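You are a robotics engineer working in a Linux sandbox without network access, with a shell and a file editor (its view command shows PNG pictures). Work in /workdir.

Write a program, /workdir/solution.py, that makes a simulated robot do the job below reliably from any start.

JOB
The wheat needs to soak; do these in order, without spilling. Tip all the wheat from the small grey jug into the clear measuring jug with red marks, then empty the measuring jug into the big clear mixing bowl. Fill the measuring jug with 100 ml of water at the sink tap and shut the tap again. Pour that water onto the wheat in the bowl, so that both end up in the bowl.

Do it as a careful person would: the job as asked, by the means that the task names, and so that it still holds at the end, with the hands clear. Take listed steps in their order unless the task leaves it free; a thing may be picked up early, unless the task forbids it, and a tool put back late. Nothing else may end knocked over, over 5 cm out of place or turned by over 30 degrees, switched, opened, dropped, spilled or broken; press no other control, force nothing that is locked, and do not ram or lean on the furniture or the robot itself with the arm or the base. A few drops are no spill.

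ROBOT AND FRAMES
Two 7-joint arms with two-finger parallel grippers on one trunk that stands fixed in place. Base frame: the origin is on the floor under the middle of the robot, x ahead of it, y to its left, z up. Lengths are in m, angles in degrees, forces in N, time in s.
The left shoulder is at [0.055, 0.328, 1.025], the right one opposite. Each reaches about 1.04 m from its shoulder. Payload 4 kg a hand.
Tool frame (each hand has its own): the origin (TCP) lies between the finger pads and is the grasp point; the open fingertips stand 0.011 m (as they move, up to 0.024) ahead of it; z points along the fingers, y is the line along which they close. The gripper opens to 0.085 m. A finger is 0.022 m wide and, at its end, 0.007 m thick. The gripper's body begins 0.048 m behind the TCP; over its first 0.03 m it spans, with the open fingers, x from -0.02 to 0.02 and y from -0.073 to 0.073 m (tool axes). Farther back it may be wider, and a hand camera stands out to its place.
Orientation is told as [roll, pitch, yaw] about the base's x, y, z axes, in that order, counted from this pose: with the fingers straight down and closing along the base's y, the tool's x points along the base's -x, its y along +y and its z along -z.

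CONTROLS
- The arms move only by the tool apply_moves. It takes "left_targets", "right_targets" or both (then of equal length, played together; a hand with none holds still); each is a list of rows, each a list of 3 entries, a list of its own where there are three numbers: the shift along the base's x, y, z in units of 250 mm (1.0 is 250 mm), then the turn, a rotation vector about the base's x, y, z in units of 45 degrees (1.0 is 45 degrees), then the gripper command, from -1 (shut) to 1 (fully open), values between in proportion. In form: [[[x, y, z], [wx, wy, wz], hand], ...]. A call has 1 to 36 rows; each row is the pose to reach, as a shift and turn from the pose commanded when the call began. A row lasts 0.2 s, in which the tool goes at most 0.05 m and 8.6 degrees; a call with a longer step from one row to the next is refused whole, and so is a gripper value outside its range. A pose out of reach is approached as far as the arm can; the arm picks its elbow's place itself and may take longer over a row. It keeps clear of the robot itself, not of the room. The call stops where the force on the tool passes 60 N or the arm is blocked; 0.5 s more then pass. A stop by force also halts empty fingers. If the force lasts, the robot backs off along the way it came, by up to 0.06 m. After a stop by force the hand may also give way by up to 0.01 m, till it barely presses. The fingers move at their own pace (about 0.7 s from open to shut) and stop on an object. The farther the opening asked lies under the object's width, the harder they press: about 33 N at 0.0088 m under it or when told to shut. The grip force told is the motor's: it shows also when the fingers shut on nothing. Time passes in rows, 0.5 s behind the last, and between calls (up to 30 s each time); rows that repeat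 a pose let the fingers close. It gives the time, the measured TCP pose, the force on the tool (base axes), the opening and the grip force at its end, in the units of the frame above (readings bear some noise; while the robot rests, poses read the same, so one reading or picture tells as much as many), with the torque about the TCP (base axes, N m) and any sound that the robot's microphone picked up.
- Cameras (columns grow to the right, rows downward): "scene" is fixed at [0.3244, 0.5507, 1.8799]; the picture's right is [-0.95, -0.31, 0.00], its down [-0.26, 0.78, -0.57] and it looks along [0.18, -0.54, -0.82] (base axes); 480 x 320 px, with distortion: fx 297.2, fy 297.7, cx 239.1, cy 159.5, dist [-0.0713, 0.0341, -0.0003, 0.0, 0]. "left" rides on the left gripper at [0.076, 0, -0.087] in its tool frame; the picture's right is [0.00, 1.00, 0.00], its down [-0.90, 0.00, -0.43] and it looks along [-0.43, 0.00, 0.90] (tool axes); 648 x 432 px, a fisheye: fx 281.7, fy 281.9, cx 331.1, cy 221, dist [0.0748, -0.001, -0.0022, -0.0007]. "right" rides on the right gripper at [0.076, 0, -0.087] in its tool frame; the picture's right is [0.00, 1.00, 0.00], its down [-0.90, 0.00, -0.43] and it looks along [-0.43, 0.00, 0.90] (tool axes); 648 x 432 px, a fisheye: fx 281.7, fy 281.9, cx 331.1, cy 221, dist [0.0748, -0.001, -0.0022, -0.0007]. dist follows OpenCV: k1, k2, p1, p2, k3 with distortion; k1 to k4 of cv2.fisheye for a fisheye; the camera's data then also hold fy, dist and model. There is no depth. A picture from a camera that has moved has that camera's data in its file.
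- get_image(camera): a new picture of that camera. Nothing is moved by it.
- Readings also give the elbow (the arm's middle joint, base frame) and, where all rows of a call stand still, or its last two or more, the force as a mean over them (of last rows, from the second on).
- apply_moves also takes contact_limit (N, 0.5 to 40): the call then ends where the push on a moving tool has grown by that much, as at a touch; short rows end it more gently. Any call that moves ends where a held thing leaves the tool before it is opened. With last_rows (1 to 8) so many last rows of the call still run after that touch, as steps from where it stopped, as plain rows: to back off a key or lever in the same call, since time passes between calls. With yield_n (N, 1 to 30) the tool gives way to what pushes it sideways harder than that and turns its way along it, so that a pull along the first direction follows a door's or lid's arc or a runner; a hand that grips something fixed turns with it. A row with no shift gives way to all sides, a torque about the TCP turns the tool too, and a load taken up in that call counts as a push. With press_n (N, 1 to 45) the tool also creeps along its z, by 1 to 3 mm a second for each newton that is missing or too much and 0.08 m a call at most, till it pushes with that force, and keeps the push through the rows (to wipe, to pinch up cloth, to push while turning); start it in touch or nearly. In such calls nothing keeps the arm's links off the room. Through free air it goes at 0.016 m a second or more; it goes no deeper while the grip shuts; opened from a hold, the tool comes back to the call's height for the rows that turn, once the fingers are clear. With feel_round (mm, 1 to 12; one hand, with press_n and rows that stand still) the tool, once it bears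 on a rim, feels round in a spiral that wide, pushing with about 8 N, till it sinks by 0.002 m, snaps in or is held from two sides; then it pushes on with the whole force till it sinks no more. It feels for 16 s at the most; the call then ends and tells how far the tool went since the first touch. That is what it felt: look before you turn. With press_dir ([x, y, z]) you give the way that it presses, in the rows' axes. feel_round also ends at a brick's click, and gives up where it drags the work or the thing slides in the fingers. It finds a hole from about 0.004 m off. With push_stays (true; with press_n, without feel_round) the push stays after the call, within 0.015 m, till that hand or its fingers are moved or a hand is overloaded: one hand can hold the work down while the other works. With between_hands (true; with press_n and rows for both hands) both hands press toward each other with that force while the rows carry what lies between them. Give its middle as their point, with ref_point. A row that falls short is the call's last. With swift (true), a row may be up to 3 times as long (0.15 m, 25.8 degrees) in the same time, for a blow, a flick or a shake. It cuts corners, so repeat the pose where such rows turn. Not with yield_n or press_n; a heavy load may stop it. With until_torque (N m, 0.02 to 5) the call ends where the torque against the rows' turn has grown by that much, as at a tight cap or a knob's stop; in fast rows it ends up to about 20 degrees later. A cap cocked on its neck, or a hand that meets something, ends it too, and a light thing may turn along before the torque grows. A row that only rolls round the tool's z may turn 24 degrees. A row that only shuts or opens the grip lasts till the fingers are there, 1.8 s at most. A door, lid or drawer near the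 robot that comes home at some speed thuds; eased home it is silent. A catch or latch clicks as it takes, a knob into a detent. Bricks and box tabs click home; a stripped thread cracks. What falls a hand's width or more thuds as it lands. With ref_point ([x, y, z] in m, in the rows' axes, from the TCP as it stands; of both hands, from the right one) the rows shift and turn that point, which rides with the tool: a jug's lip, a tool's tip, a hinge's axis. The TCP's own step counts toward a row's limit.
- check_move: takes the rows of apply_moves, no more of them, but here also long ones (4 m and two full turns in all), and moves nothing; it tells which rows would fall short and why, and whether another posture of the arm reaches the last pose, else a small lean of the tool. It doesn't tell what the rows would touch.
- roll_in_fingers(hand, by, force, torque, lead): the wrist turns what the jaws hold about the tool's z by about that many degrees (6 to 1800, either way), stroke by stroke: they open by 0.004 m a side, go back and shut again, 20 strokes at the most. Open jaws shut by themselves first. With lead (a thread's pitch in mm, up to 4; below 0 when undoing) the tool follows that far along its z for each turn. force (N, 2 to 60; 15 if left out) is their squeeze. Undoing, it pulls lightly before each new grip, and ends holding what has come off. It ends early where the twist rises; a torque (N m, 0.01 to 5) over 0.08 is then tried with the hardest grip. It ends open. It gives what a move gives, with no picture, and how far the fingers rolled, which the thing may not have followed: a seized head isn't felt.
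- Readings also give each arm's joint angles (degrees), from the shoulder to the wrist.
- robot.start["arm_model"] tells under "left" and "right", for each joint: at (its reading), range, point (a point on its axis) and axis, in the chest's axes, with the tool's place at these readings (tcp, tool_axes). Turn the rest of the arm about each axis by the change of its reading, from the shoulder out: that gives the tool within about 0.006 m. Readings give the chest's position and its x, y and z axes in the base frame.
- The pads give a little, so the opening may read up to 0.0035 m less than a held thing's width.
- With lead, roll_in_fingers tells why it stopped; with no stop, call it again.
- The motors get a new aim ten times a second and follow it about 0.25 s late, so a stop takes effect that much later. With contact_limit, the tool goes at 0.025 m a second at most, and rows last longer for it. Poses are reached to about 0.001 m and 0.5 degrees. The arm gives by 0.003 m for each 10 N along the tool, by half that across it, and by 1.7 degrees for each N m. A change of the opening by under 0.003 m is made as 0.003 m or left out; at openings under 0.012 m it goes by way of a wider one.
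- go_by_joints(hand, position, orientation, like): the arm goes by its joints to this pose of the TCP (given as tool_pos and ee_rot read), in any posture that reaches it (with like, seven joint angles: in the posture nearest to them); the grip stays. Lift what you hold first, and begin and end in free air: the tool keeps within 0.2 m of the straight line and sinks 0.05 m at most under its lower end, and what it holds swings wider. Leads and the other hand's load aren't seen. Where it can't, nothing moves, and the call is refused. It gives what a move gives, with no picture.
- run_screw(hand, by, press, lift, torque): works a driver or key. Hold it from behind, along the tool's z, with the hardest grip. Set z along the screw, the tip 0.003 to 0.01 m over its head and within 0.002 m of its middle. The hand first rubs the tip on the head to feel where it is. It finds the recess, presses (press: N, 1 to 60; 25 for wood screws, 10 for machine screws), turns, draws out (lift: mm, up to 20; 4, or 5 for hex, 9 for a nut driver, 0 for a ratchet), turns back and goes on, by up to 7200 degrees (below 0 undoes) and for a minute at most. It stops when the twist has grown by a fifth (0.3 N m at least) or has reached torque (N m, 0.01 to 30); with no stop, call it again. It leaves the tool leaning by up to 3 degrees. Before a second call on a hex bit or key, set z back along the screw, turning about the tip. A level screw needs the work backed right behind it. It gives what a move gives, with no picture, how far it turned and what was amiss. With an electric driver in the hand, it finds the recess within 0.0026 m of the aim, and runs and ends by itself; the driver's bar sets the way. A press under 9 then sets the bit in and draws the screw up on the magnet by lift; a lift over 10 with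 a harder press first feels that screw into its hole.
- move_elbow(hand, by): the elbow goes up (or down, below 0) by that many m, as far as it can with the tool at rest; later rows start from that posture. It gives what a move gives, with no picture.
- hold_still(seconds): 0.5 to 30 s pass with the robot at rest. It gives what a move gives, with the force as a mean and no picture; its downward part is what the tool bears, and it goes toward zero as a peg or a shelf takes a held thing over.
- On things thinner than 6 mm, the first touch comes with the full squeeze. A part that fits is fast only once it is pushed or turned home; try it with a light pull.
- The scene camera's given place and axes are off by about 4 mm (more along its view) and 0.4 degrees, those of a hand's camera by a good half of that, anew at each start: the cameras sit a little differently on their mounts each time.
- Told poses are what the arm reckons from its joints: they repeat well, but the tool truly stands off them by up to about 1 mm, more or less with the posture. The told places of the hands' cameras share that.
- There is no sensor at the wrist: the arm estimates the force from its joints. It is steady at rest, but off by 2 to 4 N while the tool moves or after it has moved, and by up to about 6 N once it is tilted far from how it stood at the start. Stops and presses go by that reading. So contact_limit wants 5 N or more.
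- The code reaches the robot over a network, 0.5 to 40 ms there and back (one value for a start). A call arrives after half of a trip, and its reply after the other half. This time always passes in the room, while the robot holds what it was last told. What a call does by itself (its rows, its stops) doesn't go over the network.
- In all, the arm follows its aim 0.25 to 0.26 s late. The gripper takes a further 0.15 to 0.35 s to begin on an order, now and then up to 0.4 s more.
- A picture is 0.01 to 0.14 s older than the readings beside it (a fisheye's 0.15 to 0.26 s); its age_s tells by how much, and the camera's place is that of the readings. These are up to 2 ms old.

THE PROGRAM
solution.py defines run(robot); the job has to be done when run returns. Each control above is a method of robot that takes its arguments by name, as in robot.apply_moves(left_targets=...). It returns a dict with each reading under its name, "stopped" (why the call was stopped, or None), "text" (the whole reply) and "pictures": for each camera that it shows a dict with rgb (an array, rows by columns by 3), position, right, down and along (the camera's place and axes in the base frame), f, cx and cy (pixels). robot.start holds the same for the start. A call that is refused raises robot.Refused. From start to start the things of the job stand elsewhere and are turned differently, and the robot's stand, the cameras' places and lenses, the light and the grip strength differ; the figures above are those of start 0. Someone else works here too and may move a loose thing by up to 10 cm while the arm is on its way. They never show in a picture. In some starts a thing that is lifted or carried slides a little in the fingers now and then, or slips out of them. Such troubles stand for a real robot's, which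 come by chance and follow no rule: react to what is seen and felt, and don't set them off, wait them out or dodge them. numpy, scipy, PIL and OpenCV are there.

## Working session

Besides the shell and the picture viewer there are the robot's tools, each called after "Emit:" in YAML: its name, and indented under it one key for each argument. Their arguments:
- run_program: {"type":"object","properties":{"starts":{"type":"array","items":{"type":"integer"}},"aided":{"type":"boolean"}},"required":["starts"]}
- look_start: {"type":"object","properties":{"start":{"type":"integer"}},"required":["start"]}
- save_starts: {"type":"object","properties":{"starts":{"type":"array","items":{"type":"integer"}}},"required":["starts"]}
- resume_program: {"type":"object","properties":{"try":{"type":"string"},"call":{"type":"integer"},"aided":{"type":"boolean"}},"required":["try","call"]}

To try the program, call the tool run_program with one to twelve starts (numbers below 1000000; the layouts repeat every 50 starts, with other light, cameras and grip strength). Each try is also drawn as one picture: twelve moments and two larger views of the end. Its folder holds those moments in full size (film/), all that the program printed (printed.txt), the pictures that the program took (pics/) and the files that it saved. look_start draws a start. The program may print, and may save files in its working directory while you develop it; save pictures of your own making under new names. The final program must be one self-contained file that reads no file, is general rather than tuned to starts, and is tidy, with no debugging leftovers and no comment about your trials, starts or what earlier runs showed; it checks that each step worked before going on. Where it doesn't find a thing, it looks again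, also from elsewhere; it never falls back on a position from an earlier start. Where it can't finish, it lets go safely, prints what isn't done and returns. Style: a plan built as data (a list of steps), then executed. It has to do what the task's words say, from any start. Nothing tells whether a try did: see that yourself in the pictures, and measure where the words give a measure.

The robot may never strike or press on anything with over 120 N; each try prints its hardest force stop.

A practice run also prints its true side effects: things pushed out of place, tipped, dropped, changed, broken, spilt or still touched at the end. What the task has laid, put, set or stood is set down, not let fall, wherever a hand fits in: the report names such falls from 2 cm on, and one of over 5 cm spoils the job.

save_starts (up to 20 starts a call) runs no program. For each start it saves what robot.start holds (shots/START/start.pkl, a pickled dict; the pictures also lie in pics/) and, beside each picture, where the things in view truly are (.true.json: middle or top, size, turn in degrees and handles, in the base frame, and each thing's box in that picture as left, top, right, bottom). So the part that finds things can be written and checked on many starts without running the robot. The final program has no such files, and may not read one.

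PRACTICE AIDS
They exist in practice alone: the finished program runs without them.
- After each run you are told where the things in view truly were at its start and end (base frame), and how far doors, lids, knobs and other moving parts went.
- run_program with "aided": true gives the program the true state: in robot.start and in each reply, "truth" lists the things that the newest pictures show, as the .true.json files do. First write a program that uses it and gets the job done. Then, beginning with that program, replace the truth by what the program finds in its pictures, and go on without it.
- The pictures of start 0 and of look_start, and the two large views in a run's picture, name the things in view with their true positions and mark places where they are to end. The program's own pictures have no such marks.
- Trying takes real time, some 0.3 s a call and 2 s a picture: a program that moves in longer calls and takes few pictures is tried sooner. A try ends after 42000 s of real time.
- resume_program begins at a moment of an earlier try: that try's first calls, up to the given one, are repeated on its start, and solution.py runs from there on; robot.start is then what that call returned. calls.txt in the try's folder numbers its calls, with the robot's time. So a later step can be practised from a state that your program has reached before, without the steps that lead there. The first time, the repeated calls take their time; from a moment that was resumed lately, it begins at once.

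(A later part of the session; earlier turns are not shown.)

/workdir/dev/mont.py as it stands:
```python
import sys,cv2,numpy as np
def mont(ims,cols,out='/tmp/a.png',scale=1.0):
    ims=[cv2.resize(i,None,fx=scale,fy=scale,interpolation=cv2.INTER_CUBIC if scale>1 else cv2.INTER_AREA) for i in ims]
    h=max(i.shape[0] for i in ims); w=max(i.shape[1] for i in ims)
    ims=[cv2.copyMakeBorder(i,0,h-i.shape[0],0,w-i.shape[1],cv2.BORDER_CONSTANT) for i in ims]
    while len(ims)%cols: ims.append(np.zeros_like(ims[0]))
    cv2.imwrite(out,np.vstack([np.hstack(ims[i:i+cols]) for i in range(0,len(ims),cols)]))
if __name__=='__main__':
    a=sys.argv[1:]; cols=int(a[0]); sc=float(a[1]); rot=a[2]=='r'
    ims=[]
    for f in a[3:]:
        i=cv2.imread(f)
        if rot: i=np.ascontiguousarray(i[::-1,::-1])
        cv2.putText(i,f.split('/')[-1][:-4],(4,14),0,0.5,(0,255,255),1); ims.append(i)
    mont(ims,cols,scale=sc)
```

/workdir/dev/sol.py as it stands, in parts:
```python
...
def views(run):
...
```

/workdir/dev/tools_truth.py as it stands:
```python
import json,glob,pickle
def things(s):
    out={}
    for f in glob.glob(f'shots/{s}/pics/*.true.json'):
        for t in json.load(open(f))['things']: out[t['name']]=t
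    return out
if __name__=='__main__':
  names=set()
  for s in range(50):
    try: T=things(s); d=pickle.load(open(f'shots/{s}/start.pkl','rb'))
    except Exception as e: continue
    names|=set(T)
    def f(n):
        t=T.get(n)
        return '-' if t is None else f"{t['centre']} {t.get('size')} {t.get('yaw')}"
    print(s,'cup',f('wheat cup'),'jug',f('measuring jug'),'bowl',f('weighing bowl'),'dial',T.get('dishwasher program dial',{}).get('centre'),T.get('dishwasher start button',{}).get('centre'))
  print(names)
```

```bash
cd /workdir; cat dev/p6_job.py; cat dev/harness.py; cat dev/fake.py
```

```text
# ---------------------------------------------------------------- the job

WATER_ML = 100.0
HOVER = 0.19  # height over the counter at which the fingers clear both jugs
FORK = 0.018  # opening of the fingers round the tap's lever
LOOKOUTS = {  # kitchen frame: where the hands look down on the counter from
    'left': [(-0.06, 0.24, 1.27)],
    'right': [(-0.06, -0.28, 1.27), (-0.02, -0.12, 1.25), (-0.02, -0.40, 1.25), (-0.10, -0.20, 1.22)]}


class Cook:
    """What is known of the kitchen, and the things that can be done in it."""

    def __init__(self, robot):
        self.robot, self.readings = robot, dict(robot.start)
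        self.arms = {side: Arm(robot, side, self.readings) for side in ('left', 'right')}
        self.corner = self.bowl = None
        self.stands = {}  # poses of the jugs that stand on the counter

    def kitchen(self, point):
        return np.add(point, [*self.corner, 0])

    def station(self, jug):
        return standing(*(self.corner + jug.station[:2]), jug.station[2])

    def obstacles(self, arm, without=None):
        other = self.arms['left' if arm.side == 'right' else 'right']
        centres, radii = other.chain.balls(other.joints[None], other.load)
        balls = [np.column_stack([centres[0], radii])]
        balls += [jug.balls(at) for jug, at in self.stands.items() if jug is not without]
        bowl = self.corner + BOWL_PLACE if self.bowl is None else self.bowl
        return Obstacles(self.corner, [(*bowl, BOWL_RADIUS, COUNTER, BOWL_RIM)], np.vstack(balls))

    # ------------------------------------------------------------ looking

    def look(self, arm):
        return View(self.robot.get_image(camera=arm.side)['pictures'][arm.side], arm.at, arm.read('gripper_width'))

    def withdraw(self, arm, lookout=0):
        """Bring a free hand to a place high over the counter's front."""
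        spot = self.kitchen(LOOKOUTS[arm.side][lookout])
        arm.begin([[pose(spot, pointing(heading, 50))] * 2 for heading in (0, -10, 10)], self.obstacles(arm))

    def survey(self):
        pictures = self.robot.start['pictures']
        self.corner = find_corner([View(pictures[side], arm.at, OPEN) for side, arm in self.arms.items()])
        for arm in self.arms.values():
            arm.follow(shifted(arm.aim, (1.21 - arm.aim[2, 3]) * Z))
        for arm in self.arms.values():
            self.withdraw(arm)
        views = [self.look(arm) for arm in self.arms.values()]
        self.corner = find_corner(views)
        self.bowl = find_bowl(views, self.corner + BOWL_PLACE)
        for jug in (MEASURING, GREY):
            self.locate(jug, views)

    def locate(self, jug, views=None):
        """Search the counter for a jug, from one lookout after the other."""
        right, views = self.arms['right'], list(views or [])
        self.stands.pop(jug, None)
        for lookout in range(len(LOOKOUTS['right'])):
            if lookout or not views:
                self.withdraw(right, lookout)
                views.append(self.look(right))
            found = find_jug(jug, views, self.corner)
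            if found is not None:
                self.stands[jug] = found
                return
        raise Trouble(f'the {jug.name} is not to be seen standing on the counter')

    # ------------------------------------------------------------ taking and putting down

    def close_in(self, arm, jug, stages):
        """Go by poses in a jug's frame to the last of them, looking on the way; False if it stands elsewhere."""
        views = []
        for stage in stages[:-1]:
            arm.follow(self.stands[jug] @ stage, step=0.02)
            views.append(self.look(arm))
            found = confirm_jug(jug, views, self.stands[jug])
            if found is None:
                arm.follow(self.stands[jug] @ stages[0])
                self.locate(jug)
                return False
            self.stands[jug] = found
        arm.follow(self.stands[jug] @ stages[-2], self.stands[jug] @ stages[-1], step=0.012)
        return True

    def grip(self, arm, jug, hold, widths):
        arm.set_opening(0.0)
        if not widths[0] < arm.read('gripper_width') < widths[1]:
            raise Trouble(f'the {arm.side} hand did not get hold of the {jug.name}')
        arm.jug, arm.hold = jug, hold
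        del self.stands[jug]

    def set_down(self, arm, at, opening):
        """Lower the held jug till the counter bears it, and open the fingers."""
        down = at @ arm.hold
        arm.follow(shifted(down, 0.015 * Z), step=0.02)
        arm.play([shifted(down, height * Z) for height in np.linspace(0.013, -0.003, 9)], contact_limit=8)
        self.stands[arm.jug], arm.jug = at, None
        arm.set_opening(opening)

    def slides(self, jug):
        """Clear ways just over the counter from where a jug stands to its station."""
        start, goal = self.stands[jug], self.station(jug)
        obstacles, share = self.obstacles(self.arms['right'], jug), np.linspace(0, 1, 13)
        by = wrap(yaw_of(goal) - yaw_of(start))
        ways = []
        for turn in [by] + [by - 360 * np.sign(by)] * int(abs(by) > 110):
            options = []
            for bulge in (0, 0.05, -0.05, 0.1, -0.1):
                for moved, turned_by in ((share, share), (np.minimum(2 * share, 1), np.maximum(2 * share - 1, 0)),
                                         (np.maximum(2 * share - 1, 0), np.minimum(2 * share, 1))):
                    spots = start[:2, 3] + np.outer(moved, goal[:2, 3] - start[:2, 3]) + np.outer(np.sin(np.pi * moved), (bulge, 0))
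                    way = [shifted(standing(*spot, yaw_of(start) + turn * t), 0.015 * Z) for spot, t in zip(spots, turned_by)]
                    balls = np.array([jug.balls(T) for T in way])
                    free = (obstacles.distance(balls[..., :3]) - balls[..., 3]).min(1)
                    if free.min() > min(0.01, free[0] - 0.001) and spots[:, 0].min() > self.corner[0] - 0.09:
                        options.append(way)
            ways += options[:1]
        return ways

    def shift(self, jug, ways):
        """Take a jug from above with the right hand and stand it at its station."""
        arm, start = self.arms['right'], self.stands[jug]
        plans = [(hold, way, [backed(hold, (hold[2, 3] - z) / hold[2, 2]) for z in (HOVER, jug.height + 0.03)] + [hold])
                 for hold in jug.from_above for way in ways]
        paths = [[start @ stage for stage in stages] + [T @ hold for T in way] + [way[-1] @ stages[0]]
                 for hold, way, stages in plans]
        arm.set_opening(jug.opening)
        hold, way, stages = plans[arm.begin(paths, self.obstacles(arm), self.obstacles(arm, jug))]
        if not self.close_in(arm, jug, stages):
            return
        self.grip(arm, jug, hold, jug.widths)
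        arm.follow(shifted(arm.aim, 0.015 * Z), step=0.01)
        arm.follow(*[T @ hold for T in way[1:]], step=0.02)
        self.set_down(arm, self.station(jug), jug.opening)
        arm.follow(*[self.station(jug) @ stage for stage in stages[1::-1]], step=0.02)
        found = confirm_jug(jug, [self.look(arm)], self.stands[jug])
        if found is None:
            self.locate(jug)
        else:
            self.stands[jug] = found

    def astray(self, jug):
        distance, turn = gap(self.stands[jug], self.station(jug))
        return distance > 0.02 or turn > 14

    def arrange(self):
        """Stand the free jugs at their stations, where their handles can be taken."""
        for _ in range(8):
            astray = [jug for jug in self.stands if self.astray(jug)]
            if not astray:
                return
            free = [(jug, ways) for jug in astray for ways in [self.slides(jug)] if ways]
            if not free:
                raise Trouble(f'there is no room to turn the {astray[0].name}')
            self.shift(*free[0])
        raise Trouble('the jugs do not stay where they are put')

    def take(self, jug):
        """Take a jug by its handle, with the hand that pours with it."""
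        arm = self.arms[jug.hand]
        for _ in range(3):
            if arm.jug is jug:
                return
            self.arrange()
            if jug.hand == 'left':
                self.withdraw(self.arms['right'])
            stages = [shifted(backed(jug.hook, 0.08), 0.06 * Z), backed(jug.hook, 0.055), jug.hook]
            path = [self.stands[jug] @ stage for stage in stages + [shifted(jug.hook, 0.19 * Z)]] + self.pours(jug, 140)[0]
            arm.set_opening(HOOK_OPENING)
            arm.begin([path], self.obstacles(arm), self.obstacles(arm, jug))
            if self.close_in(arm, jug, stages):
                self.grip(arm, jug, jug.hook, (0.006, 0.021))
        if arm.jug is not jug:
            raise Trouble(f'the {jug.name} does not stay where it is seen')

    def lift(self, arm, foot):
        """Raise the held jug till its foot is at a height."""
        rise = foot - (arm.aim @ np.linalg.inv(arm.hold))[2, 3]
        if rise > 0.002:
            arm.follow(shifted(arm.aim, rise * Z), step=0.02)

    def put_back(self, jug):
        arm, at = self.arms[jug.hand], self.station(jug)
        hook = at @ arm.hold
        away = [backed(hook, 0.055), shifted(backed(hook, 0.08), 0.06 * Z)]
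        arm.begin([[shifted(hook, 0.17 * Z), hook] + away], self.obstacles(arm))
        self.set_down(arm, at, HOOK_OPENING)
        arm.follow(*away, step=0.015)
        found = confirm_jug(jug, [self.look(arm)], at)
        if found is None:
            self.locate(jug)
        else:
            self.stands[jug] = found

    # ------------------------------------------------------------ pouring

    def mouth(self, jug):
        """Middle and radius of the rim that a jug is emptied into."""
        if jug is MEASURING:
            return np.append(self.bowl, BOWL_RIM), BOWL_RADIUS
        left = self.arms['left']
        return place(left.aim @ np.linalg.inv(left.hold), MEASURING.height * Z), MEASURING.radius

    def pours(self, jug, most):
        """The hand's paths for tipping a jug by so many degrees."""
        return [[T @ jug.hook for T in pouring(jug, *self.mouth(jug), heading, np.linspace(0, most, 16))] for heading in jug.headings]

    def pour(self, jug, most):
        """Tip a jug, let it run empty and right it again."""
        arm, paths = self.arms[jug.hand], self.pours(jug, most)
        self.lift(arm, self.mouth(jug)[0][2] + 0.03)
        path = paths[arm.begin(paths, self.obstacles(arm))]
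        steep = round(60 / most * len(path))
        arm.follow(*path[:steep])
        arm.follow(*path[steep:], angle=2.5)
        arm.play([path[-1]] * 6)
        arm.follow(*path[-2::-1])

    def tip_wheat(self):
        self.pour(GREY, 150)

    def check_grey(self):
        arm = self.arms['right']
        looks = [pose(place(self.stands[GREY], HOVER * Z) - 0.04 * bearing(heading), pointing(heading, 65)) for heading in (0, 30, -30)]
        arm.begin([[look] * 2 for look in looks], self.obstacles(arm))
        self.look(arm)
        self.withdraw(arm)

    def pour_into_bowl(self, most):
        self.bowl = find_bowl([self.look(self.arms['right'])], self.bowl)
        self.pour(MEASURING, most)

    # ------------------------------------------------------------ the tap

    def weigh(self):
        reply = self.robot.hold_still(seconds=0.5)
        self.arms['left'].take_reply(reply, self.arms['left'].aim)
        return reply['t'], np.array(reply['left_mean force'])

    def draw_water(self):
        left, right = self.arms['left'], self.arms['right']
        spots = [OUTLET * (1, 1, 0) + offset for offset in ((-0.13, 0.033, 1.0), (-0.13, 0.033, 0.85), (-0.005, 0.005, 0.85))]
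        paths = [[pose(self.kitchen(spot), spin(Z, yaw)) @ left.hold for spot in spots] for yaw in (65, 72, 80)]
        path = paths[left.begin(paths, self.obstacles(left))]
        left.follow(path[1], step=0.02)
        left.follow(path[2], step=0.015)
        forks = [backed(pose(self.kitchen(LEVER_END), pointing(heading, 0, 90)), 0.002) for heading in (15, 22)]
        right.set_opening(0.03)
        fork = forks[right.begin([[backed(T, 0.10), T] for T in forks], self.obstacles(right))]
        self.look(right)
        right.follow(fork, step=0.012)
        right.set_opening(FORK)
        try:
            self.run_tap(right, fork)
        finally:
            self.shut_tap(right, fork)
        right.follow(backed(fork, 0.10), step=0.015)
        self.withdraw(right)
        left.follow(path[1], step=0.015)
        left.follow(path[0], step=0.02)

    def run_tap(self, arm, fork):
        """Lift the lever for a thin stream and wait till the jug's weight tells of enough water."""
        gauge, rise = Gauge(), 0.0115
        gauge.add(*self.weigh())
        while gauge.flow < 3.5:
            if rise > 0.04 or gauge.volume > 0.5 * WATER_ML:
                raise Trouble('no water runs into the jug')
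            arm.play([shifted(fork, rise * Z)] * 2)
            gauge.add(*self.weigh(), moved=True)
            for _ in range(3):
                gauge.add(*self.weigh())
            rise += 0.0015 + max(0.0, arm.aim[2, 3] - arm.at[2, 3] - 0.002)
        while (WATER_ML - gauge.volume) / gauge.flow > 2.0:
            gauge.add(*self.weigh())
            if gauge.flow < 1.5:
                raise Trouble('the water has stopped running into the jug')
        wait = max(0, round(((WATER_ML - gauge.volume) / gauge.flow - 0.8) / 0.2))
        arm.play([arm.aim] * wait + [shifted(fork, -0.004 * Z), shifted(fork, -0.014 * Z)])
        print('gauge', gauge.volume, gauge.flow, wait, np.round(gauge.rates(), 1))

    def shut_tap(self, arm, fork):
        """Press the lever down till it goes no farther, and leave the fingers clear of it."""
        height = np.inf
        for depth in np.arange(0.014, 0.06, 0.005):
            arm.play([shifted(fork, -depth * Z)] * 2)
            before, height = height, arm.at[2, 3]
            if before - height < 0.001:
                break
        arm.play([shifted(fork, -0.01 * Z), shifted(fork, -0.002 * Z)])
        arm.set_opening(0.03)
        gauge = Gauge()
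        for _ in range(5):
            gauge.add(*self.weigh())
        print('after', height, gauge.flow)
        if gauge.flow > 2.0:
            raise Trouble('the tap still runs')

    def clear_hands(self):
        for arm in self.arms.values():
            self.withdraw(arm)


class Gauge:
    """Water that has run into the held jug, from the growth of its weight while the arms rest.

    The force reading jumps when an arm moves, so such intervals are filled in from their neighbours.
    """

    def __init__(self):
        self.times, self.forces, self.moved = [], [], []

    def add(self, time, force, moved=False):
        self.times.append(time)
        self.forces.append(force)
        self.moved.append(moved)

    def rates(self):
        """Millilitres a second in each interval."""
        spans, changes = np.diff(self.times), np.diff(self.forces, axis=0)
        rates = -changes[:, 2] / spans / 0.00981
        steady = ~np.array(self.moved[1:]) & (np.hypot(changes[:, 0], changes[:, 1]) < 0.12) & (rates > -6)
        phases = np.cumsum(self.moved[1:])
        means = [0.0] + [np.mean(rates[steady & (phases == n)]) if any(steady & (phases == n)) else 0.0 for n in range(1, phases[-1] + 1)]
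        filled = [(means[n - 1] + means[n]) / 2 if moved else means[n] for n, moved in zip(phases, self.moved[1:])]
        return np.where(steady, rates, filled)

    @property
    def volume(self):
        return self.rates() @ np.diff(self.times) if len(self.times) > 1 else 0.0

    @property
    def flow(self):
        if len(self.times) < 2:
            return 0.0
        since = max([n for n, moved in enumerate(self.moved) if moved], default=0)
        return self.rates()[since:][-6:].mean()


@dataclass
class Step:
    what: str
    action: object
    arguments: tuple = ()
    holding: tuple = ()


PLAN = [
    Step('find the sink, the bowl and the jugs', Cook.survey),
    Step('stand the jugs ready', Cook.arrange),
    Step('tip the wheat into the measuring jug', Cook.tip_wheat, holding=(MEASURING, GREY)),
    Step('put the grey jug down', Cook.put_back, (GREY,)),
    Step('see that the grey jug is empty', Cook.check_grey),
    Step('empty the measuring jug into the bowl', Cook.pour_into_bowl, (140,), (MEASURING,)),
    Step('draw the water and shut the tap', Cook.draw_water, holding=(MEASURING,)),
    Step('pour the water onto the wheat', Cook.pour_into_bowl, (125,), (MEASURING,)),
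    Step('put the measuring jug down', Cook.put_back, (MEASURING,)),
    Step('take the hands away', Cook.clear_hands),
]


def run(robot):
    cook = Cook(robot)
    for step in PLAN:
        for jug in step.holding:
            cook.take(jug)
        step.action(cook, *step.arguments)
        print('done:', step.what)


# ======================= dev harness =======================
import pickle,traceback,sys,time
USE_TRUTH=globals().get('USE_TRUTH',True)
class Spy:
    def __init__(s,r): s.r=r; s.start=r.start; s.Refused=r.Refused; s.log=[]; s.last=dict(r.start); s.n=0; s.truth=r.start.get('truth'); s.known={t['name']:t for t in (s.truth or [])}
    def __getattr__(s,name):
        f=getattr(s.r,name)
        def call(**kw):
            out=f(**kw); s.n+=1
            if name=='get_image':
                s.truth=out.get('truth'); s.known.update({t['name']:t for t in (s.truth or [])})
            else:
                keep={k:v for k,v in out.items() if k not in('pictures','truth','text')}
                s.log.append((s.n,name,kw,None,keep)); s.last.update(keep)
                extra=[l for l in out['text'].split('\n') if not l.startswith(('t:','left_','right_','chest','left joints','right joints'))]
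                if extra: print(f'  [{s.n} t={out["t"]}]',' | '.join(extra)[:300])
            return out
        return call
SPY=None; VIEWS=[]; FITS=[]
_View=View
class View(_View):
    def __init__(s,picture,tool=None,opening=None):
        super().__init__(picture,tool,opening); s.index=len(VIEWS)
        who=[f.f_code.co_name for f,_ in traceback.walk_stack(None)][:4]
        ok,j=cv2.imencode('.png',picture['rgb'])
        VIEWS.append(dict(pic={k:v for k,v in picture.items() if k!='rgb'},png=j,tool=tool,opening=opening,truth=SPY.truth,who=who,n=SPY.n,t=SPY.last['t']))
NAMES={'grey jug':('wheat cup',0.023),'measuring jug':('measuring jug',0.0147)}
def true_pose(jug):
    n,o=NAMES[jug.name]; t=SPY.known.get(n)
    if t is None: return None
    c=np.array(t['centre'])-o*bearing(t['yaw']); return standing(c[0],c[1],t['yaw'])
def brief(T): return None if T is None else np.round([T[0,3],T[1,3],yaw_of(T)],4).tolist()
if USE_TRUTH:
    def find_corner(views):
        FITS.append(('corner',[v.index for v in views])); return np.array(SPY.known['weighing bowl']['centre'][:2])-BOWL_PLACE
    def find_bowl(views,near):
        FITS.append(('bowl',[v.index for v in views],near)); return np.array(SPY.known['weighing bowl']['centre'][:2])
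    def find_jug(jug,views,corner):
        FITS.append(('find',[v.index for v in views],jug.name,corner)); return true_pose(jug)
    def confirm_jug(jug,views,near):
        FITS.append(('confirm',[v.index for v in views],jug.name,near)); T=true_pose(jug); d,a=gap(T,near)
        print('   confirm',jug.name,round(d,4),round(a,1)); return T if d<0.02 and a<20 else None
def _traced(cls,name):
    f=getattr(cls,name)
    def g(self,*a,**k):
        try: return f(self,*a,**k)
        finally:
            arm=self if cls is Arm else a[0]
            print(f'   {name} {arm.side} n={SPY.n} t={SPY.last["t"]} q={arm.read("joint angles").round().astype(int).tolist()} w={arm.read("gripper_width")} F={arm.read("ft_force").tolist()}')
    setattr(cls,name,g)
for c,n in ((Arm,'begin'),(Cook,'grip'),(Cook,'set_down'),(Cook,'lift')): _traced(c,n)
_pour=Cook.pour
def pour(self,jug,*a):
    arm=self.arms[jug.hand]; self.look(arm); _pour(self,jug,*a); self.look(arm); print('   poured w',arm.read('gripper_width'),arm.read('joint angles'))
    if jug is MEASURING:
        r=self.arms['right']; self.look(r)
        r.begin([[pose(self.kitchen((0.10,-0.19,1.06)),pointing(h,55))]*2 for h in (20,35)],self.obstacles(r)); self.look(r); VIEWS[-1]['tag']='scale'; self.withdraw(r)
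Cook.pour=pour
_run=run
def run(robot):
    global SPY
    np.set_printoptions(precision=3,suppress=True,linewidth=200)
    SPY=Spy(robot)
    try: _run(SPY)
    except Exception: print(traceback.format_exc())
    finally:
        pickle.dump((None,SPY.log),open('log.pkl','wb')); pickle.dump((VIEWS,FITS),open('views.pkl','wb')); print('\n'*3000)
"""kinematics-only stand-in robot, for testing the planning offline"""
import sys,pickle,io,contextlib,glob,time
sys.path.insert(0,'/workdir/dev')
from tools_truth import things
src=''.join(open(f).read() for f in sorted(glob.glob('/workdir/dev/p[1-9]_*.py')))
G={'__name__':'__main__'}; exec(compile(src,'sol','exec'),G); globals().update({k:v for k,v in G.items() if not k.startswith('__')})
class Fake:
    Refused=RuntimeError
    def __init__(s,n,nudge=None):
        s.start=pickle.load(open(f'/workdir/shots/{n}/start.pkl','rb')); s.T=things(n); s.t=0
        s.C={k:Chain(s.start['arm_model'][k],np.array(s.start['chest position'])) for k in ('left','right')}
        s.q={k:np.radians(s.start[k+'_joint angles']) for k in s.C}; s.aim={k:s.fk(k) for k in s.C}; s.w={k:0.085 for k in s.C}
        s.P={}
        for j,(nm,o) in {GREY:('wheat cup',0.023),MEASURING:('measuring jug',0.0147)}.items():
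            t=s.T[nm]; c=np.array(t['centre'])-o*bearing(t['yaw']); s.P[j]=standing(c[0],c[1],t['yaw'])
        s.bowl=np.array(s.T['weighing bowl']['centre'][:2]); s.held={}; s.water=0; s.flow=0; s.swung=0
    def fk(s,k): return s.C[k].forward(s.q[k][None])[0][0]
    def reply(s):
        o=dict(stopped=None,t=s.t,text='')
        for k in s.C:
            T=s.fk(k); o[k+'_tool_pos']=T[:3,3]; o[k+'_ee_rot']=Rotation.from_matrix(T[:3,:3]@FINGERS_DOWN).as_euler('xyz',True)
            o[k+'_joint angles']=np.degrees(s.q[k]); o[k+'_gripper_width']=s.w[k]; o[k+'_mean force']=o[k+'_ft_force']=[0,0,-s.water*0.00981]
            if k in s.held: s.P[s.held[k][0]]=T@s.held[k][1]
        return o
    def apply_moves(s,**kw):
        k='left' if 'left_targets' in kw else 'right'; A=s.aim[k]; prev=A; assert 1<=len(kw[k+'_targets'])<=36
        for p,w,g in kw[k+'_targets']:
            T=pose(A[:3,3]+np.array(p)*0.25,Rotation.from_rotvec(np.array(w)*np.pi/4).as_matrix()@A[:3,:3]); d,a=gap(prev,T); assert d<=0.05 and a<=8.6,(d,a); prev=T
            s.q[k]=s.C[k].solve(s.q[k][None],T,6)[0][0]; s.t+=0.2; s.water+=0.2*s.flow
            if k=='right' and abs(s.w[k]-FORK)<1e-4:
                if T[2,3]>1.062: s.flow=7
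                if T[2,3]<1.05: s.flow=0
        s.aim[k]=T; s.t+=0.5; s.water+=0.5*s.flow
        if g>-0.99: s.w[k]=(g+1)/2*0.085; s.held.pop(k,None)
        elif k not in s.held:
            j=min(s.P,key=lambda j:np.linalg.norm(s.P[j][:2,3]-T[:2,3])); s.held[k]=(j,np.linalg.inv(T)@s.P[j]); s.w[k]=0.071 if s.w[k]>0.08 else 0.01
        return s.reply()
    def go_by_joints(s,hand,position,orientation,like):
        s.swung+=np.abs(np.radians(like)-s.q[hand]).max(); s.q[hand]=np.radians(like); s.aim[hand]=s.fk(hand); s.t+=2.8; return s.reply()
    def hold_still(s,seconds): s.t+=seconds+0.5; s.water+=(seconds+0.5)*s.flow; return s.reply()
    def get_image(s,camera): return dict(pictures={camera:None})
def trial(n,verbose=False,prepare=None):
    f=Fake(n)
    if prepare: prepare(f)
    G['View']=lambda *a,**k:None
    G['find_corner']=lambda v:f.bowl-BOWL_PLACE; G['find_bowl']=lambda v,near:f.bowl; G['find_jug']=lambda j,v,c:f.P[j]; G['confirm_jug']=lambda j,v,near:standing(*f.P[j][:2,3],yaw_of(f.P[j]))
    G.update(globals().get('EXTRA',{}))
    log=[]; old=Arm.begin
    def begin(self,*a,**k):
        r=old(self,*a,**k); log.append(f'{self.side[0]} {sys._getframe(1).f_code.co_name} {r} {np.degrees(self.joints).round().astype(int).tolist()}'); return r
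    Arm.begin=begin; out=io.StringIO(); t0=time.time()
    try:
        with contextlib.redirect_stdout(out): G['run'](f)
        res='ok' if 'not done' not in out.getvalue().lower() and 'again' not in out.getvalue() else out.getvalue()
    except Exception as e: res=f'FAIL {e!r} after {out.getvalue().splitlines()[-1:]} {log[-1:]}'
    Arm.begin=old
    print(n,res,'t',round(f.t),'swing',round(f.swung,1),'water',round(f.water),'cpu',round(time.time()-t0),flush=True)
    if verbose: print('\n'.join(log))
if __name__=='__main__':
    a=sys.argv[1:]; v='-v' in a
    for n in a:
        if n!='-v': trial(int(n),v)
```

```bash
cd /workdir; ls runs; cat dev/exp_pinch.py dev/mkexp.py dev/log.py dev/scale.py dev/data.py; grep . runs/015*/printed.txt | head -90
```

```text
004_start0
005_start3
006_start0
007_start0
007_start1
007_start2
007_start4
008_start4
009_start4
010_start4
011_start4
012_start11
012_start2
013_start11
013_start2
014_start0
014_start1
014_start19
014_start25
014_start30
014_start6
015_start6
def job(robot):
    rd=dict(robot.start)
    L,R=Arm(robot,'left',rd),Arm(robot,'right',rd); L.opening=0.0; R.opening=0.018
    K=np.array([0.57,0.01,0])
    def weigh(tag,s=0.5,pic=True):
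        o=robot.hold_still(seconds=s); rd.update(o)
        ang=''
        if pic:
            t=robot.snap('right',tag+'R')['truth']; ang=[x['now'] for x in t if x['name']=='kitchen tap']
        print(tag,o['t'],'L',o['left_mean force'],'R',o['right_mean force'],o['right_torque'],'cmd z',round(R.aim[2,3],4),o['right_tool_pos'],o['right_ee_rot'],o['right_gripper_width'],o['right_gripper_force'],ang)
    g=backed(pose(K+[0.345,0.20,1.055],pointing(22,0,90)),0.002); R.aim=g
    P=K+[0.43,0.20,1.03]
    weigh('fork')
    R.play([turned(g,P,Y,-1)]*2); weigh('low')
    R.set_opening(0.0); weigh('pinch')
    for a in (1,3,5,7):
        R.play([turned(g,P,Y,a)]*2); weigh(f'up{a}'); weigh(f'up{a}',pic=False); weigh(f'up{a}')
    for a in (3,0,-2,-4):
        R.play([turned(g,P,Y,a)]*2); weigh(f'dn{a}')
    R.play([turned(g,P,Y,-1)]*2); weigh('back')
    R.set_opening(0.03); weigh('free'); weigh('free')
"""mkexp.py START body.py : solution.py = parts + body, with the arm model of that start embedded (for resume_program)"""
import sys,pickle,glob
s=pickle.load(open(f'/workdir/shots/{int(sys.argv[1])%50}/start.pkl','rb'))
src=''.join(open(f).read() for f in sorted(glob.glob('/workdir/dev/p[1-9]_*.py')))
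src+=open('/workdir/dev/dbg.py').read()+f"\nAM={s['arm_model']!r}\n"+open(sys.argv[2]).read()+'''
def run(robot):
    np.set_printoptions(precision=4,suppress=True,linewidth=200)
    robot=Spy(robot); robot.start=dict(robot.start); robot.start.setdefault('arm_model',AM)
    try: job(robot)
    except Exception:
        import traceback; print(traceback.format_exc())
    finally: robot.dump(); print('\\n'*3000)
'''
compile(src,'s','exec'); open('/workdir/solution.py','w').write(src)
import pickle,sys,numpy as np
_,L=pickle.load(open(f'/workdir/runs/{sys.argv[1]}/log.pkl','rb'))
a,b=int(sys.argv[2]),int(sys.argv[3])
for n,name,kw,_,r in L:
    if a<=n<=b:
        print(n,name[:5],r['t'],'R',r['right_tool_pos'],r['right_ft_force'],r['right_gripper_width'],'L',r.get('left_mean force',r['left_ft_force']), (r['stopped'] or '')[:30])
import sys; sys.path.insert(0,'/workdir/dev')
from data import *; from cam import View,plane
ims=[]
for run in sorted(glob.glob(f'/workdir/runs/{sys.argv[1]}')):
    try: V,F=views(run.split('/')[-1])
    except Exception: continue
    S=[v for v in V if 'scale' in v.get('tag','')] or V[-1:]
    b=[t for v in V for t in (v['truth'] or []) if t['name']=='weighing bowl']
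    c=np.array(b[0]['centre'][:2]) if b else np.array([f for f in F if f[0]=='bowl'][0][2])
    for v in S:
        im=plane(View(v['pic']),[c[0]-0.09,c[1]-0.01,0.926],[0.14,-0.99,0],[0.99,0.14,0],(-0.045,0.035),(-0.03,0.01),res=0.0005,grid=0.7,gain=1.2)
        cv2.putText(im,run.split('_')[-1],(2,12),0,0.45,(0,255,255),1); ims.append(im)
mont(ims,8)
import sys,glob,pickle,numpy as np,cv2
sys.path.insert(0,'/workdir/dev')
from mont import mont
def views(run):
    d=glob.glob(f'/workdir/runs/{run}')[0]; V,F=pickle.load(open(d+'/views.pkl','rb'))
    for v in V: v['pic']['rgb']=cv2.imdecode(v['png'],1); v['run']=d.split('/')[-1]
    return V,F
if __name__=='__main__':
    V,F=views(sys.argv[1])
    if len(sys.argv)==2:
        print(' '.join(f"{i}:{[w for w in v['who'] if w not in('look','<listcomp>','g','__init__')][0]}" for i,v in enumerate(V)))
    else:
        ims=[]
        for i in sys.argv[4:]:
            im=V[int(i)]['pic']['rgb'][:,:,::-1].copy(); cv2.putText(im,i,(4,22),0,0.8,(0,255,255),2); ims.append(im)
        mont(ims,int(sys.argv[2]),scale=float(sys.argv[3]))
fork 240.5 L [-2.47, 0.3, -1.14] R [-0.19, -3.01, 0.07] [0.0, 0.3, 0.97] cmd z 1.055 [0.9133, 0.2097, 1.0549] [-89.9, 0.1, 112.1] 0.0177 0.1 [-0.0]
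low 242.5 L [-2.47, 0.3, -1.13] R [0.97, -3.46, -0.25] [-0.09, 0.2, 1.07] cmd z 1.0535 [0.9122, 0.2096, 1.0536] [-91.0, 0.2, 112.1] 0.0177 0.0 [-0.0]
pinch 245.8 L [-2.49, 0.29, -1.13] R [1.9, -2.9, 1.35] [-0.12, 0.61, 1.12] cmd z 1.0535 [0.9122, 0.2098, 1.055] [-90.6, 0.0, 112.1] 0.0087 42.8 [-0.0]
up1 247.8 L [-2.52, 0.44, -1.08] R [-1.18, -4.18, -0.02] [-0.2, 0.11, 0.75] cmd z 1.0565 [0.9126, 0.2094, 1.0559] [-89.2, -0.3, 112.0] 0.0087 42.7 [0.4]
up1 248.8 L [-2.52, 0.44, -1.08] R [-1.28, -4.12, -0.37] [-0.15, 0.1, 1.23] cmd z 1.0565 [0.9127, 0.2094, 1.0559] [-89.1, -0.3, 112.1] 0.0087 43.1 
up1 249.9 L [-2.52, 0.45, -1.06] R [-1.32, -4.03, -0.62] [-0.29, 0.2, 0.89] cmd z 1.0565 [0.9127, 0.2094, 1.056] [-89.1, -0.3, 112.1] 0.0087 43.2 [0.5]
up3 251.9 L [-1.9, 0.05, -0.97] R [-1.12, -1.52, -1.84] [-0.16, 0.04, 0.81] cmd z 1.0595 [0.9134, 0.2098, 1.0596] [-87.1, -1.0, 112.1] 0.0087 42.8 [2.7]
up3 253.0 L [-1.91, 0.04, -1.02] R [-1.46, -1.82, -1.86] [-0.22, 0.07, 1.04] cmd z 1.0595 [0.9134, 0.2098, 1.0596] [-87.1, -1.0, 112.1] 0.0087 43.1 
up3 254.0 L [-1.89, 0.05, -1.07] R [-1.88, -2.13, -1.91] [-0.14, 0.01, 0.95] cmd z 1.0595 [0.9134, 0.2098, 1.0596] [-87.1, -1.0, 112.1] 0.0087 42.5 [2.7]
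up5 256.0 L [-1.65, 0.16, -1.04] R [-3.03, -2.91, -1.85] [-0.21, 0.04, 0.84] cmd z 1.0625 [0.9148, 0.2097, 1.0622] [-85.3, -1.7, 112.0] 0.0087 42.8 [4.6]
up5 257.1 L [-1.62, 0.17, -1.13] R [-2.51, -2.53, -1.79] [-0.19, 0.09, 0.8] cmd z 1.0625 [0.9148, 0.2097, 1.0622] [-85.3, -1.7, 112.0] 0.0087 42.3 
up5 258.1 L [-1.63, 0.18, -1.22] R [-2.33, -2.37, -1.77] [-0.19, 0.06, 0.85] cmd z 1.0625 [0.9148, 0.2097, 1.0622] [-85.3, -1.8, 112.0] 0.0087 43.0 [4.7]
up7 260.2 L [-1.75, 0.11, -1.39] R [-3.31, -2.84, -1.57] [-0.34, 0.14, 0.73] cmd z 1.0654 [0.9157, 0.21, 1.0654] [-83.4, -2.5, 111.9] 0.0087 43.3 [6.7]
up7 261.3 L [-1.72, 0.1, -1.52] R [-3.4, -2.8, -1.47] [-0.23, 0.16, 0.71] cmd z 1.0654 [0.9158, 0.21, 1.0654] [-83.4, -2.6, 111.9] 0.0087 43.0 
up7 262.3 L [-1.73, 0.1, -1.66] R [-3.08, -2.55, -1.41] [-0.25, 0.18, 0.71] cmd z 1.0654 [0.9158, 0.21, 1.0655] [-83.4, -2.6, 111.9] 0.0087 42.4 [6.7]
dn3 264.7 L [-1.79, 0.44, -1.75] R [-2.48, -2.26, 0.16] [-0.02, 0.38, 0.95] cmd z 1.0595 [0.9144, 0.2096, 1.061] [-86.7, -1.5, 112.2] 0.0087 42.8 [4.0]
dn0 266.7 L [-1.35, 0.62, -2.3] R [-2.95, -3.6, 1.35] [-0.07, 0.38, 1.28] cmd z 1.055 [0.9124, 0.2098, 1.0555] [-89.9, -0.2, 112.2] 0.0087 42.6 [0.4]
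dn-2 268.8 L [-1.39, 0.96, -2.28] R [2.27, 0.01, 2.62] [-0.01, 1.12, 1.42] cmd z 1.052 [0.9124, 0.2096, 1.0549] [-90.7, 0.2, 112.2] 0.0091 43.1 [-0.0]
dn-4 270.8 L [-1.21, 1.09, -1.97] R [3.46, 0.98, 5.69] [-0.11, 1.94, 1.35] cmd z 1.0489 [0.9124, 0.2088, 1.0547] [-91.3, 0.3, 112.8] 0.0097 41.8 [-0.0]
back 272.8 L [-1.27, 1.05, -1.79] R [-0.87, -1.09, 1.79] [-0.14, 0.76, 1.32] cmd z 1.0535 [0.9123, 0.2094, 1.0548] [-90.5, 0.0, 112.1] 0.0087 43.0 [-0.0]
free 276.2 L [-1.27, 1.03, -1.78] R [2.28, -2.8, 1.13] [-0.06, 0.53, 0.96] cmd z 1.0535 [0.9123, 0.2093, 1.0548] [-90.4, 0.0, 112.1] 0.0296 0.0 [0.0]
free 277.3 L [-1.26, 1.05, -1.78] R [2.31, -2.81, 1.13] [-0.06, 0.53, 0.99] cmd z 1.0535 [0.9123, 0.2093, 1.0548] [-90.4, 0.0, 112.1] 0.0296 0.2 [0.0]
```

```bash
cd /workdir; cat > /tmp/mv.py <<'E'
import sys; sys.path.insert(0,'/workdir/dev')
from data import *
for run in ['014_start0','014_start1','014_start19','014_start25','014_start30','014_start6','013_start2','013_start11']:
    V,F=views(run); last={}
    print(run)
    for i,v in enumerate(V[:14]):
        s=''
        for t in v['truth'] or []:
            if t['name'] in('wheat cup','measuring jug','weighing bowl'):
                c=np.array(t['centre'][:2]+[t['yaw']])
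                if t['name'] in last and np.linalg.norm(c[:2]-last[t['name']][:2])>0.01: s+=f" {t['name']} {last[t['name']].round(3)}->{c.round(3)}"
                last[t['name']]=c
        if s: print('  ',i,v['t'],[w for w in v['who'] if w not in('look','<listcomp>','g','__init__')][:2],v['tool'][:3,3].round(3),s)
E
python /tmp/mv.py; cat dev/sol.py; cat dev/tools_truth.py
```

```text
014_start0
   4 31.8 ['shift', 'arrange'] [ 0.43  -0.088  1.093]  measuring jug [  0.491  -0.059 -51.   ]->[  0.546  -0.132 -53.   ]
   8 67.1 ['arrange', 'run'] [ 0.471 -0.33   1.093]  wheat cup [  0.465  -0.344 120.   ]->[  0.48   -0.341 -45.   ]
   11 96.2 ['arrange', 'run'] [ 0.496 -0.211  1.093]  measuring jug [  0.546  -0.132 -53.   ]->[ 0.495 -0.141 44.   ]
014_start1
   6 51.8 ['arrange', 'run'] [ 0.383 -0.161  1.093]  measuring jug [ 4.62e-01 -8.80e-02 -1.71e+02]->[ 0.446 -0.193 33.   ]
   9 86.9 ['arrange', 'run'] [ 0.42  -0.38   1.094]  wheat cup [  0.466  -0.421 116.   ]->[  0.433  -0.392 -45.   ]
   10 104.9 ['take', 'run'] [ 0.471 -0.081  1.084]  measuring jug [ 0.446 -0.193 33.   ]->[ 0.525 -0.136 35.   ]
014_start19
   6 51.5 ['arrange', 'run'] [ 0.47  -0.33   1.093]  wheat cup [ 0.509 -0.256 69.   ]->[  0.481  -0.341 -45.   ]
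   9 83.6 ['arrange', 'run'] [ 0.496 -0.211  1.094]  measuring jug [ 4.93e-01 -5.90e-02 -1.21e+02]->[ 0.496 -0.141 44.   ]
014_start25
   6 50.9 ['arrange', 'run'] [ 0.478 -0.248  1.094]  measuring jug [  0.47   -0.102 -55.   ]->[ 0.451 -0.184 38.   ]
   9 79.7 ['arrange', 'run'] [ 0.42  -0.38   1.093]  wheat cup [  0.422  -0.339 -39.   ]->[  0.431  -0.391 -45.   ]
014_start30
   6 59.9 ['arrange', 'run'] [ 0.629 -0.198  1.093]  measuring jug [ 5.36e-01 -2.80e-02 -1.06e+02]->[ 0.599 -0.137 39.   ]
   9 94.5 ['arrange', 'run'] [ 0.57  -0.33   1.093]  wheat cup [  0.536  -0.392 132.   ]->[  0.581  -0.341 -46.   ]
014_start6
   6 62.5 ['arrange', 'run'] [ 0.629 -0.198  1.093]  measuring jug [   0.563   -0.137 -129.   ]->[ 0.599 -0.138 40.   ]
   9 88.0 ['arrange', 'run'] [ 0.57  -0.33   1.093]  wheat cup [ 0.592 -0.344 49.   ]->[  0.583  -0.339 -38.   ]
013_start2
   6 44.6 ['arrange', 'run'] [ 0.428 -0.387  1.104]  wheat cup [  0.524  -0.361 -22.   ]->[  0.481  -0.441 -45.   ]
   9 73.5 ['arrange', 'run'] [ 0.439 -0.289  1.173]  measuring jug [ 0.488 -0.171 65.   ]->[ 0.495 -0.24  36.   ]
013_start11
   6 50.4 ['arrange', 'run'] [ 0.539 -0.288  1.173]  measuring jug [  0.547  -0.166 -58.   ]->[ 0.597 -0.241 44.   ]
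   9 80.4 ['arrange', 'run'] [ 0.528 -0.388  1.104]  wheat cup [  0.56   -0.437 -79.   ]->[  0.582  -0.441 -45.   ]
import sys,glob,pickle; sys.path.insert(0,'/workdir/dev')
src=''.join(open(f).read() for f in sorted(glob.glob('/workdir/dev/p[1-9]_*.py')))
exec(compile(src,'sol','exec'))
from data import views as _views,mont
def views(run):
    V,F=_views(run)
    T=[v for v in V if v['tool'] is not None]
    m={'left':find_mount(T[0]['pic'],T[0]['tool']),'right':find_mount(T[1]['pic'],T[1]['tool'])}
    L={e[0]:e[4] for e in pickle.load(open(glob.glob(f'/workdir/runs/{run}')[0]+'/log.pkl','rb'))[1]}
    for i,v in enumerate(V):
        if v['tool'] is None: v['side']='scene'; v['mount']=None; continue
        k=[n for n in L if n<=v['n']]
        v['side']=('left' if np.linalg.norm(np.array(L[max(k)]['left_tool_pos'])-v['tool'][:3,3])<1e-3 else 'right') if k else ('left' if v['tool'][1,3]>0 else 'right')
        v['mount']=m[v['side']]
    return V,F
NAMES={'grey jug':('wheat cup',0.023),'measuring jug':('measuring jug',0.0147)}
JUGS={'grey jug':GREY,'measuring jug':MEASURING}
def truth(v,jug):
    n,o=NAMES[jug.name]; t=[t for t in v['truth'] or [] if t['name']==n]
    if not t: return None
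    t=t[0]; c=np.array(t['centre'])-o*bearing(t['yaw']); return standing(c[0],c[1],t['yaw'])
def mk(v):
    if 'view' not in v: v['view']=View(v['pic'],v['tool'],v['opening'],v['mount'])
    return v['view']
def draw(view,jug=None,T=None,crop=None,gain=1.8,mask=True):
    im=np.clip(view.rgb[:,:,::-1]*gain,0,255).astype(np.uint8).copy()
    if mask: im[view.free==0]=im[view.free==0]//2+np.array([40,0,0],np.uint8)
    if jug is None: return im
    P,t,w=outline(jug,place(np.linalg.inv(T),view.eye)[None]); P=place(T,P[0])[w[0]>0]; uv=view.project(P)
    if crop:
        lo,hi=uv.min(0),uv.max(0); c=(lo+hi)/2; s=crop/(1.2*(hi-lo).max())
        M=np.array([[s,0,crop/2-s*c[0]],[0,s,crop/2-s*c[1]]]); im=cv2.warpAffine(im,M,(crop,crop),flags=cv2.INTER_CUBIC); uv=uv*s+M[:,2]
    for p in uv: cv2.circle(im,np.round(p).astype(int).tolist(),1,(0,255,0),-1)
    return im
import json,glob,pickle
def things(s):
    out={}
    for f in glob.glob(f'shots/{s}/pics/*.true.json'):
        for t in json.load(open(f))['things']: out[t['name']]=t
    return out
if __name__=='__main__':
  names=set()
  for s in range(50):
    try: T=things(s); d=pickle.load(open(f'shots/{s}/start.pkl','rb'))
    except Exception as e: continue
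    names|=set(T)
    def f(n):
        t=T.get(n)
        return '-' if t is None else f"{t['centre']} {t.get('size')} {t.get('yaw')}"
    print(s,'cup',f('wheat cup'),'jug',f('measuring jug'),'bowl',f('weighing bowl'),'dial',T.get('dishwasher program dial',{}).get('centre'),T.get('dishwasher start button',{}).get('centre'))
  print(names)
```

```bash
cd /workdir; ls runs/014_start19 runs/014_start19/film; ls runs/014_start19/pics | head -5;  python - <<'E'
import glob,cv2
for f in sorted(glob.glob('runs/014_start19/film/*.png')+glob.glob('runs/014_start19/*.png')): print(f,cv2.imread(f).shape)
E
python dev/data.py 014_start19; tail -5 runs/014_start19/calls.txt
```

```text
runs/014_start19:
calls.txt
film
film.png
log.pkl
pics
printed.txt
solution.py
views.pkl

runs/014_start19/film:
00_0s.png
01_19s.png
02_44s.png
03_66s.png
04_88s.png
05_107s.png
06_137s.png
07_165s.png
08_201s.png
09_239s.png
10_301s.png
11_336s.png
000_left.json
000_left.png
000_right.json
000_right.png
000_scene.json
runs/014_start19/film.png (1000, 1280, 3)
runs/014_start19/film/00_0s.png (400, 640, 3)
runs/014_start19/film/01_19s.png (400, 640, 3)
runs/014_start19/film/02_44s.png (400, 640, 3)
runs/014_start19/film/03_66s.png (400, 640, 3)
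runs/014_start19/film/04_88s.png (400, 640, 3)
runs/014_start19/film/05_107s.png (400, 640, 3)
runs/014_start19/film/06_137s.png (400, 640, 3)
runs/014_start19/film/07_165s.png (400, 640, 3)
runs/014_start19/film/08_201s.png (400, 640, 3)
runs/014_start19/film/09_239s.png (400, 640, 3)
runs/014_start19/film/10_301s.png (400, 640, 3)
runs/014_start19/film/11_336s.png (400, 640, 3)
0:run 1:run 2:run 3:run 4:shift 5:shift 6:arrange 7:shift 8:shift 9:arrange 10:take 11:take 12:take 13:take 14:tip_wheat 15:tip_wheat 16:run 17:run 18:run 19:pour_into_bowl 20:pour_into_bowl 21:pour_into_bowl 22:pour_into_bowl 23:run 24:run 25:pour_into_bowl 26:pour_into_bowl 27:pour_into_bowl 28:pour_into_bowl 29:run
156 328.3 s apply_moves
157 328.3 s get_image
158 331.8 s go_by_joints
159 335.2 s go_by_joints
160 336.1 s go_by_joints
```

```bash
cd /workdir; python dev/data.py 014_start19 2 1.0 18 21 22 28
```

```text
(no output)
```

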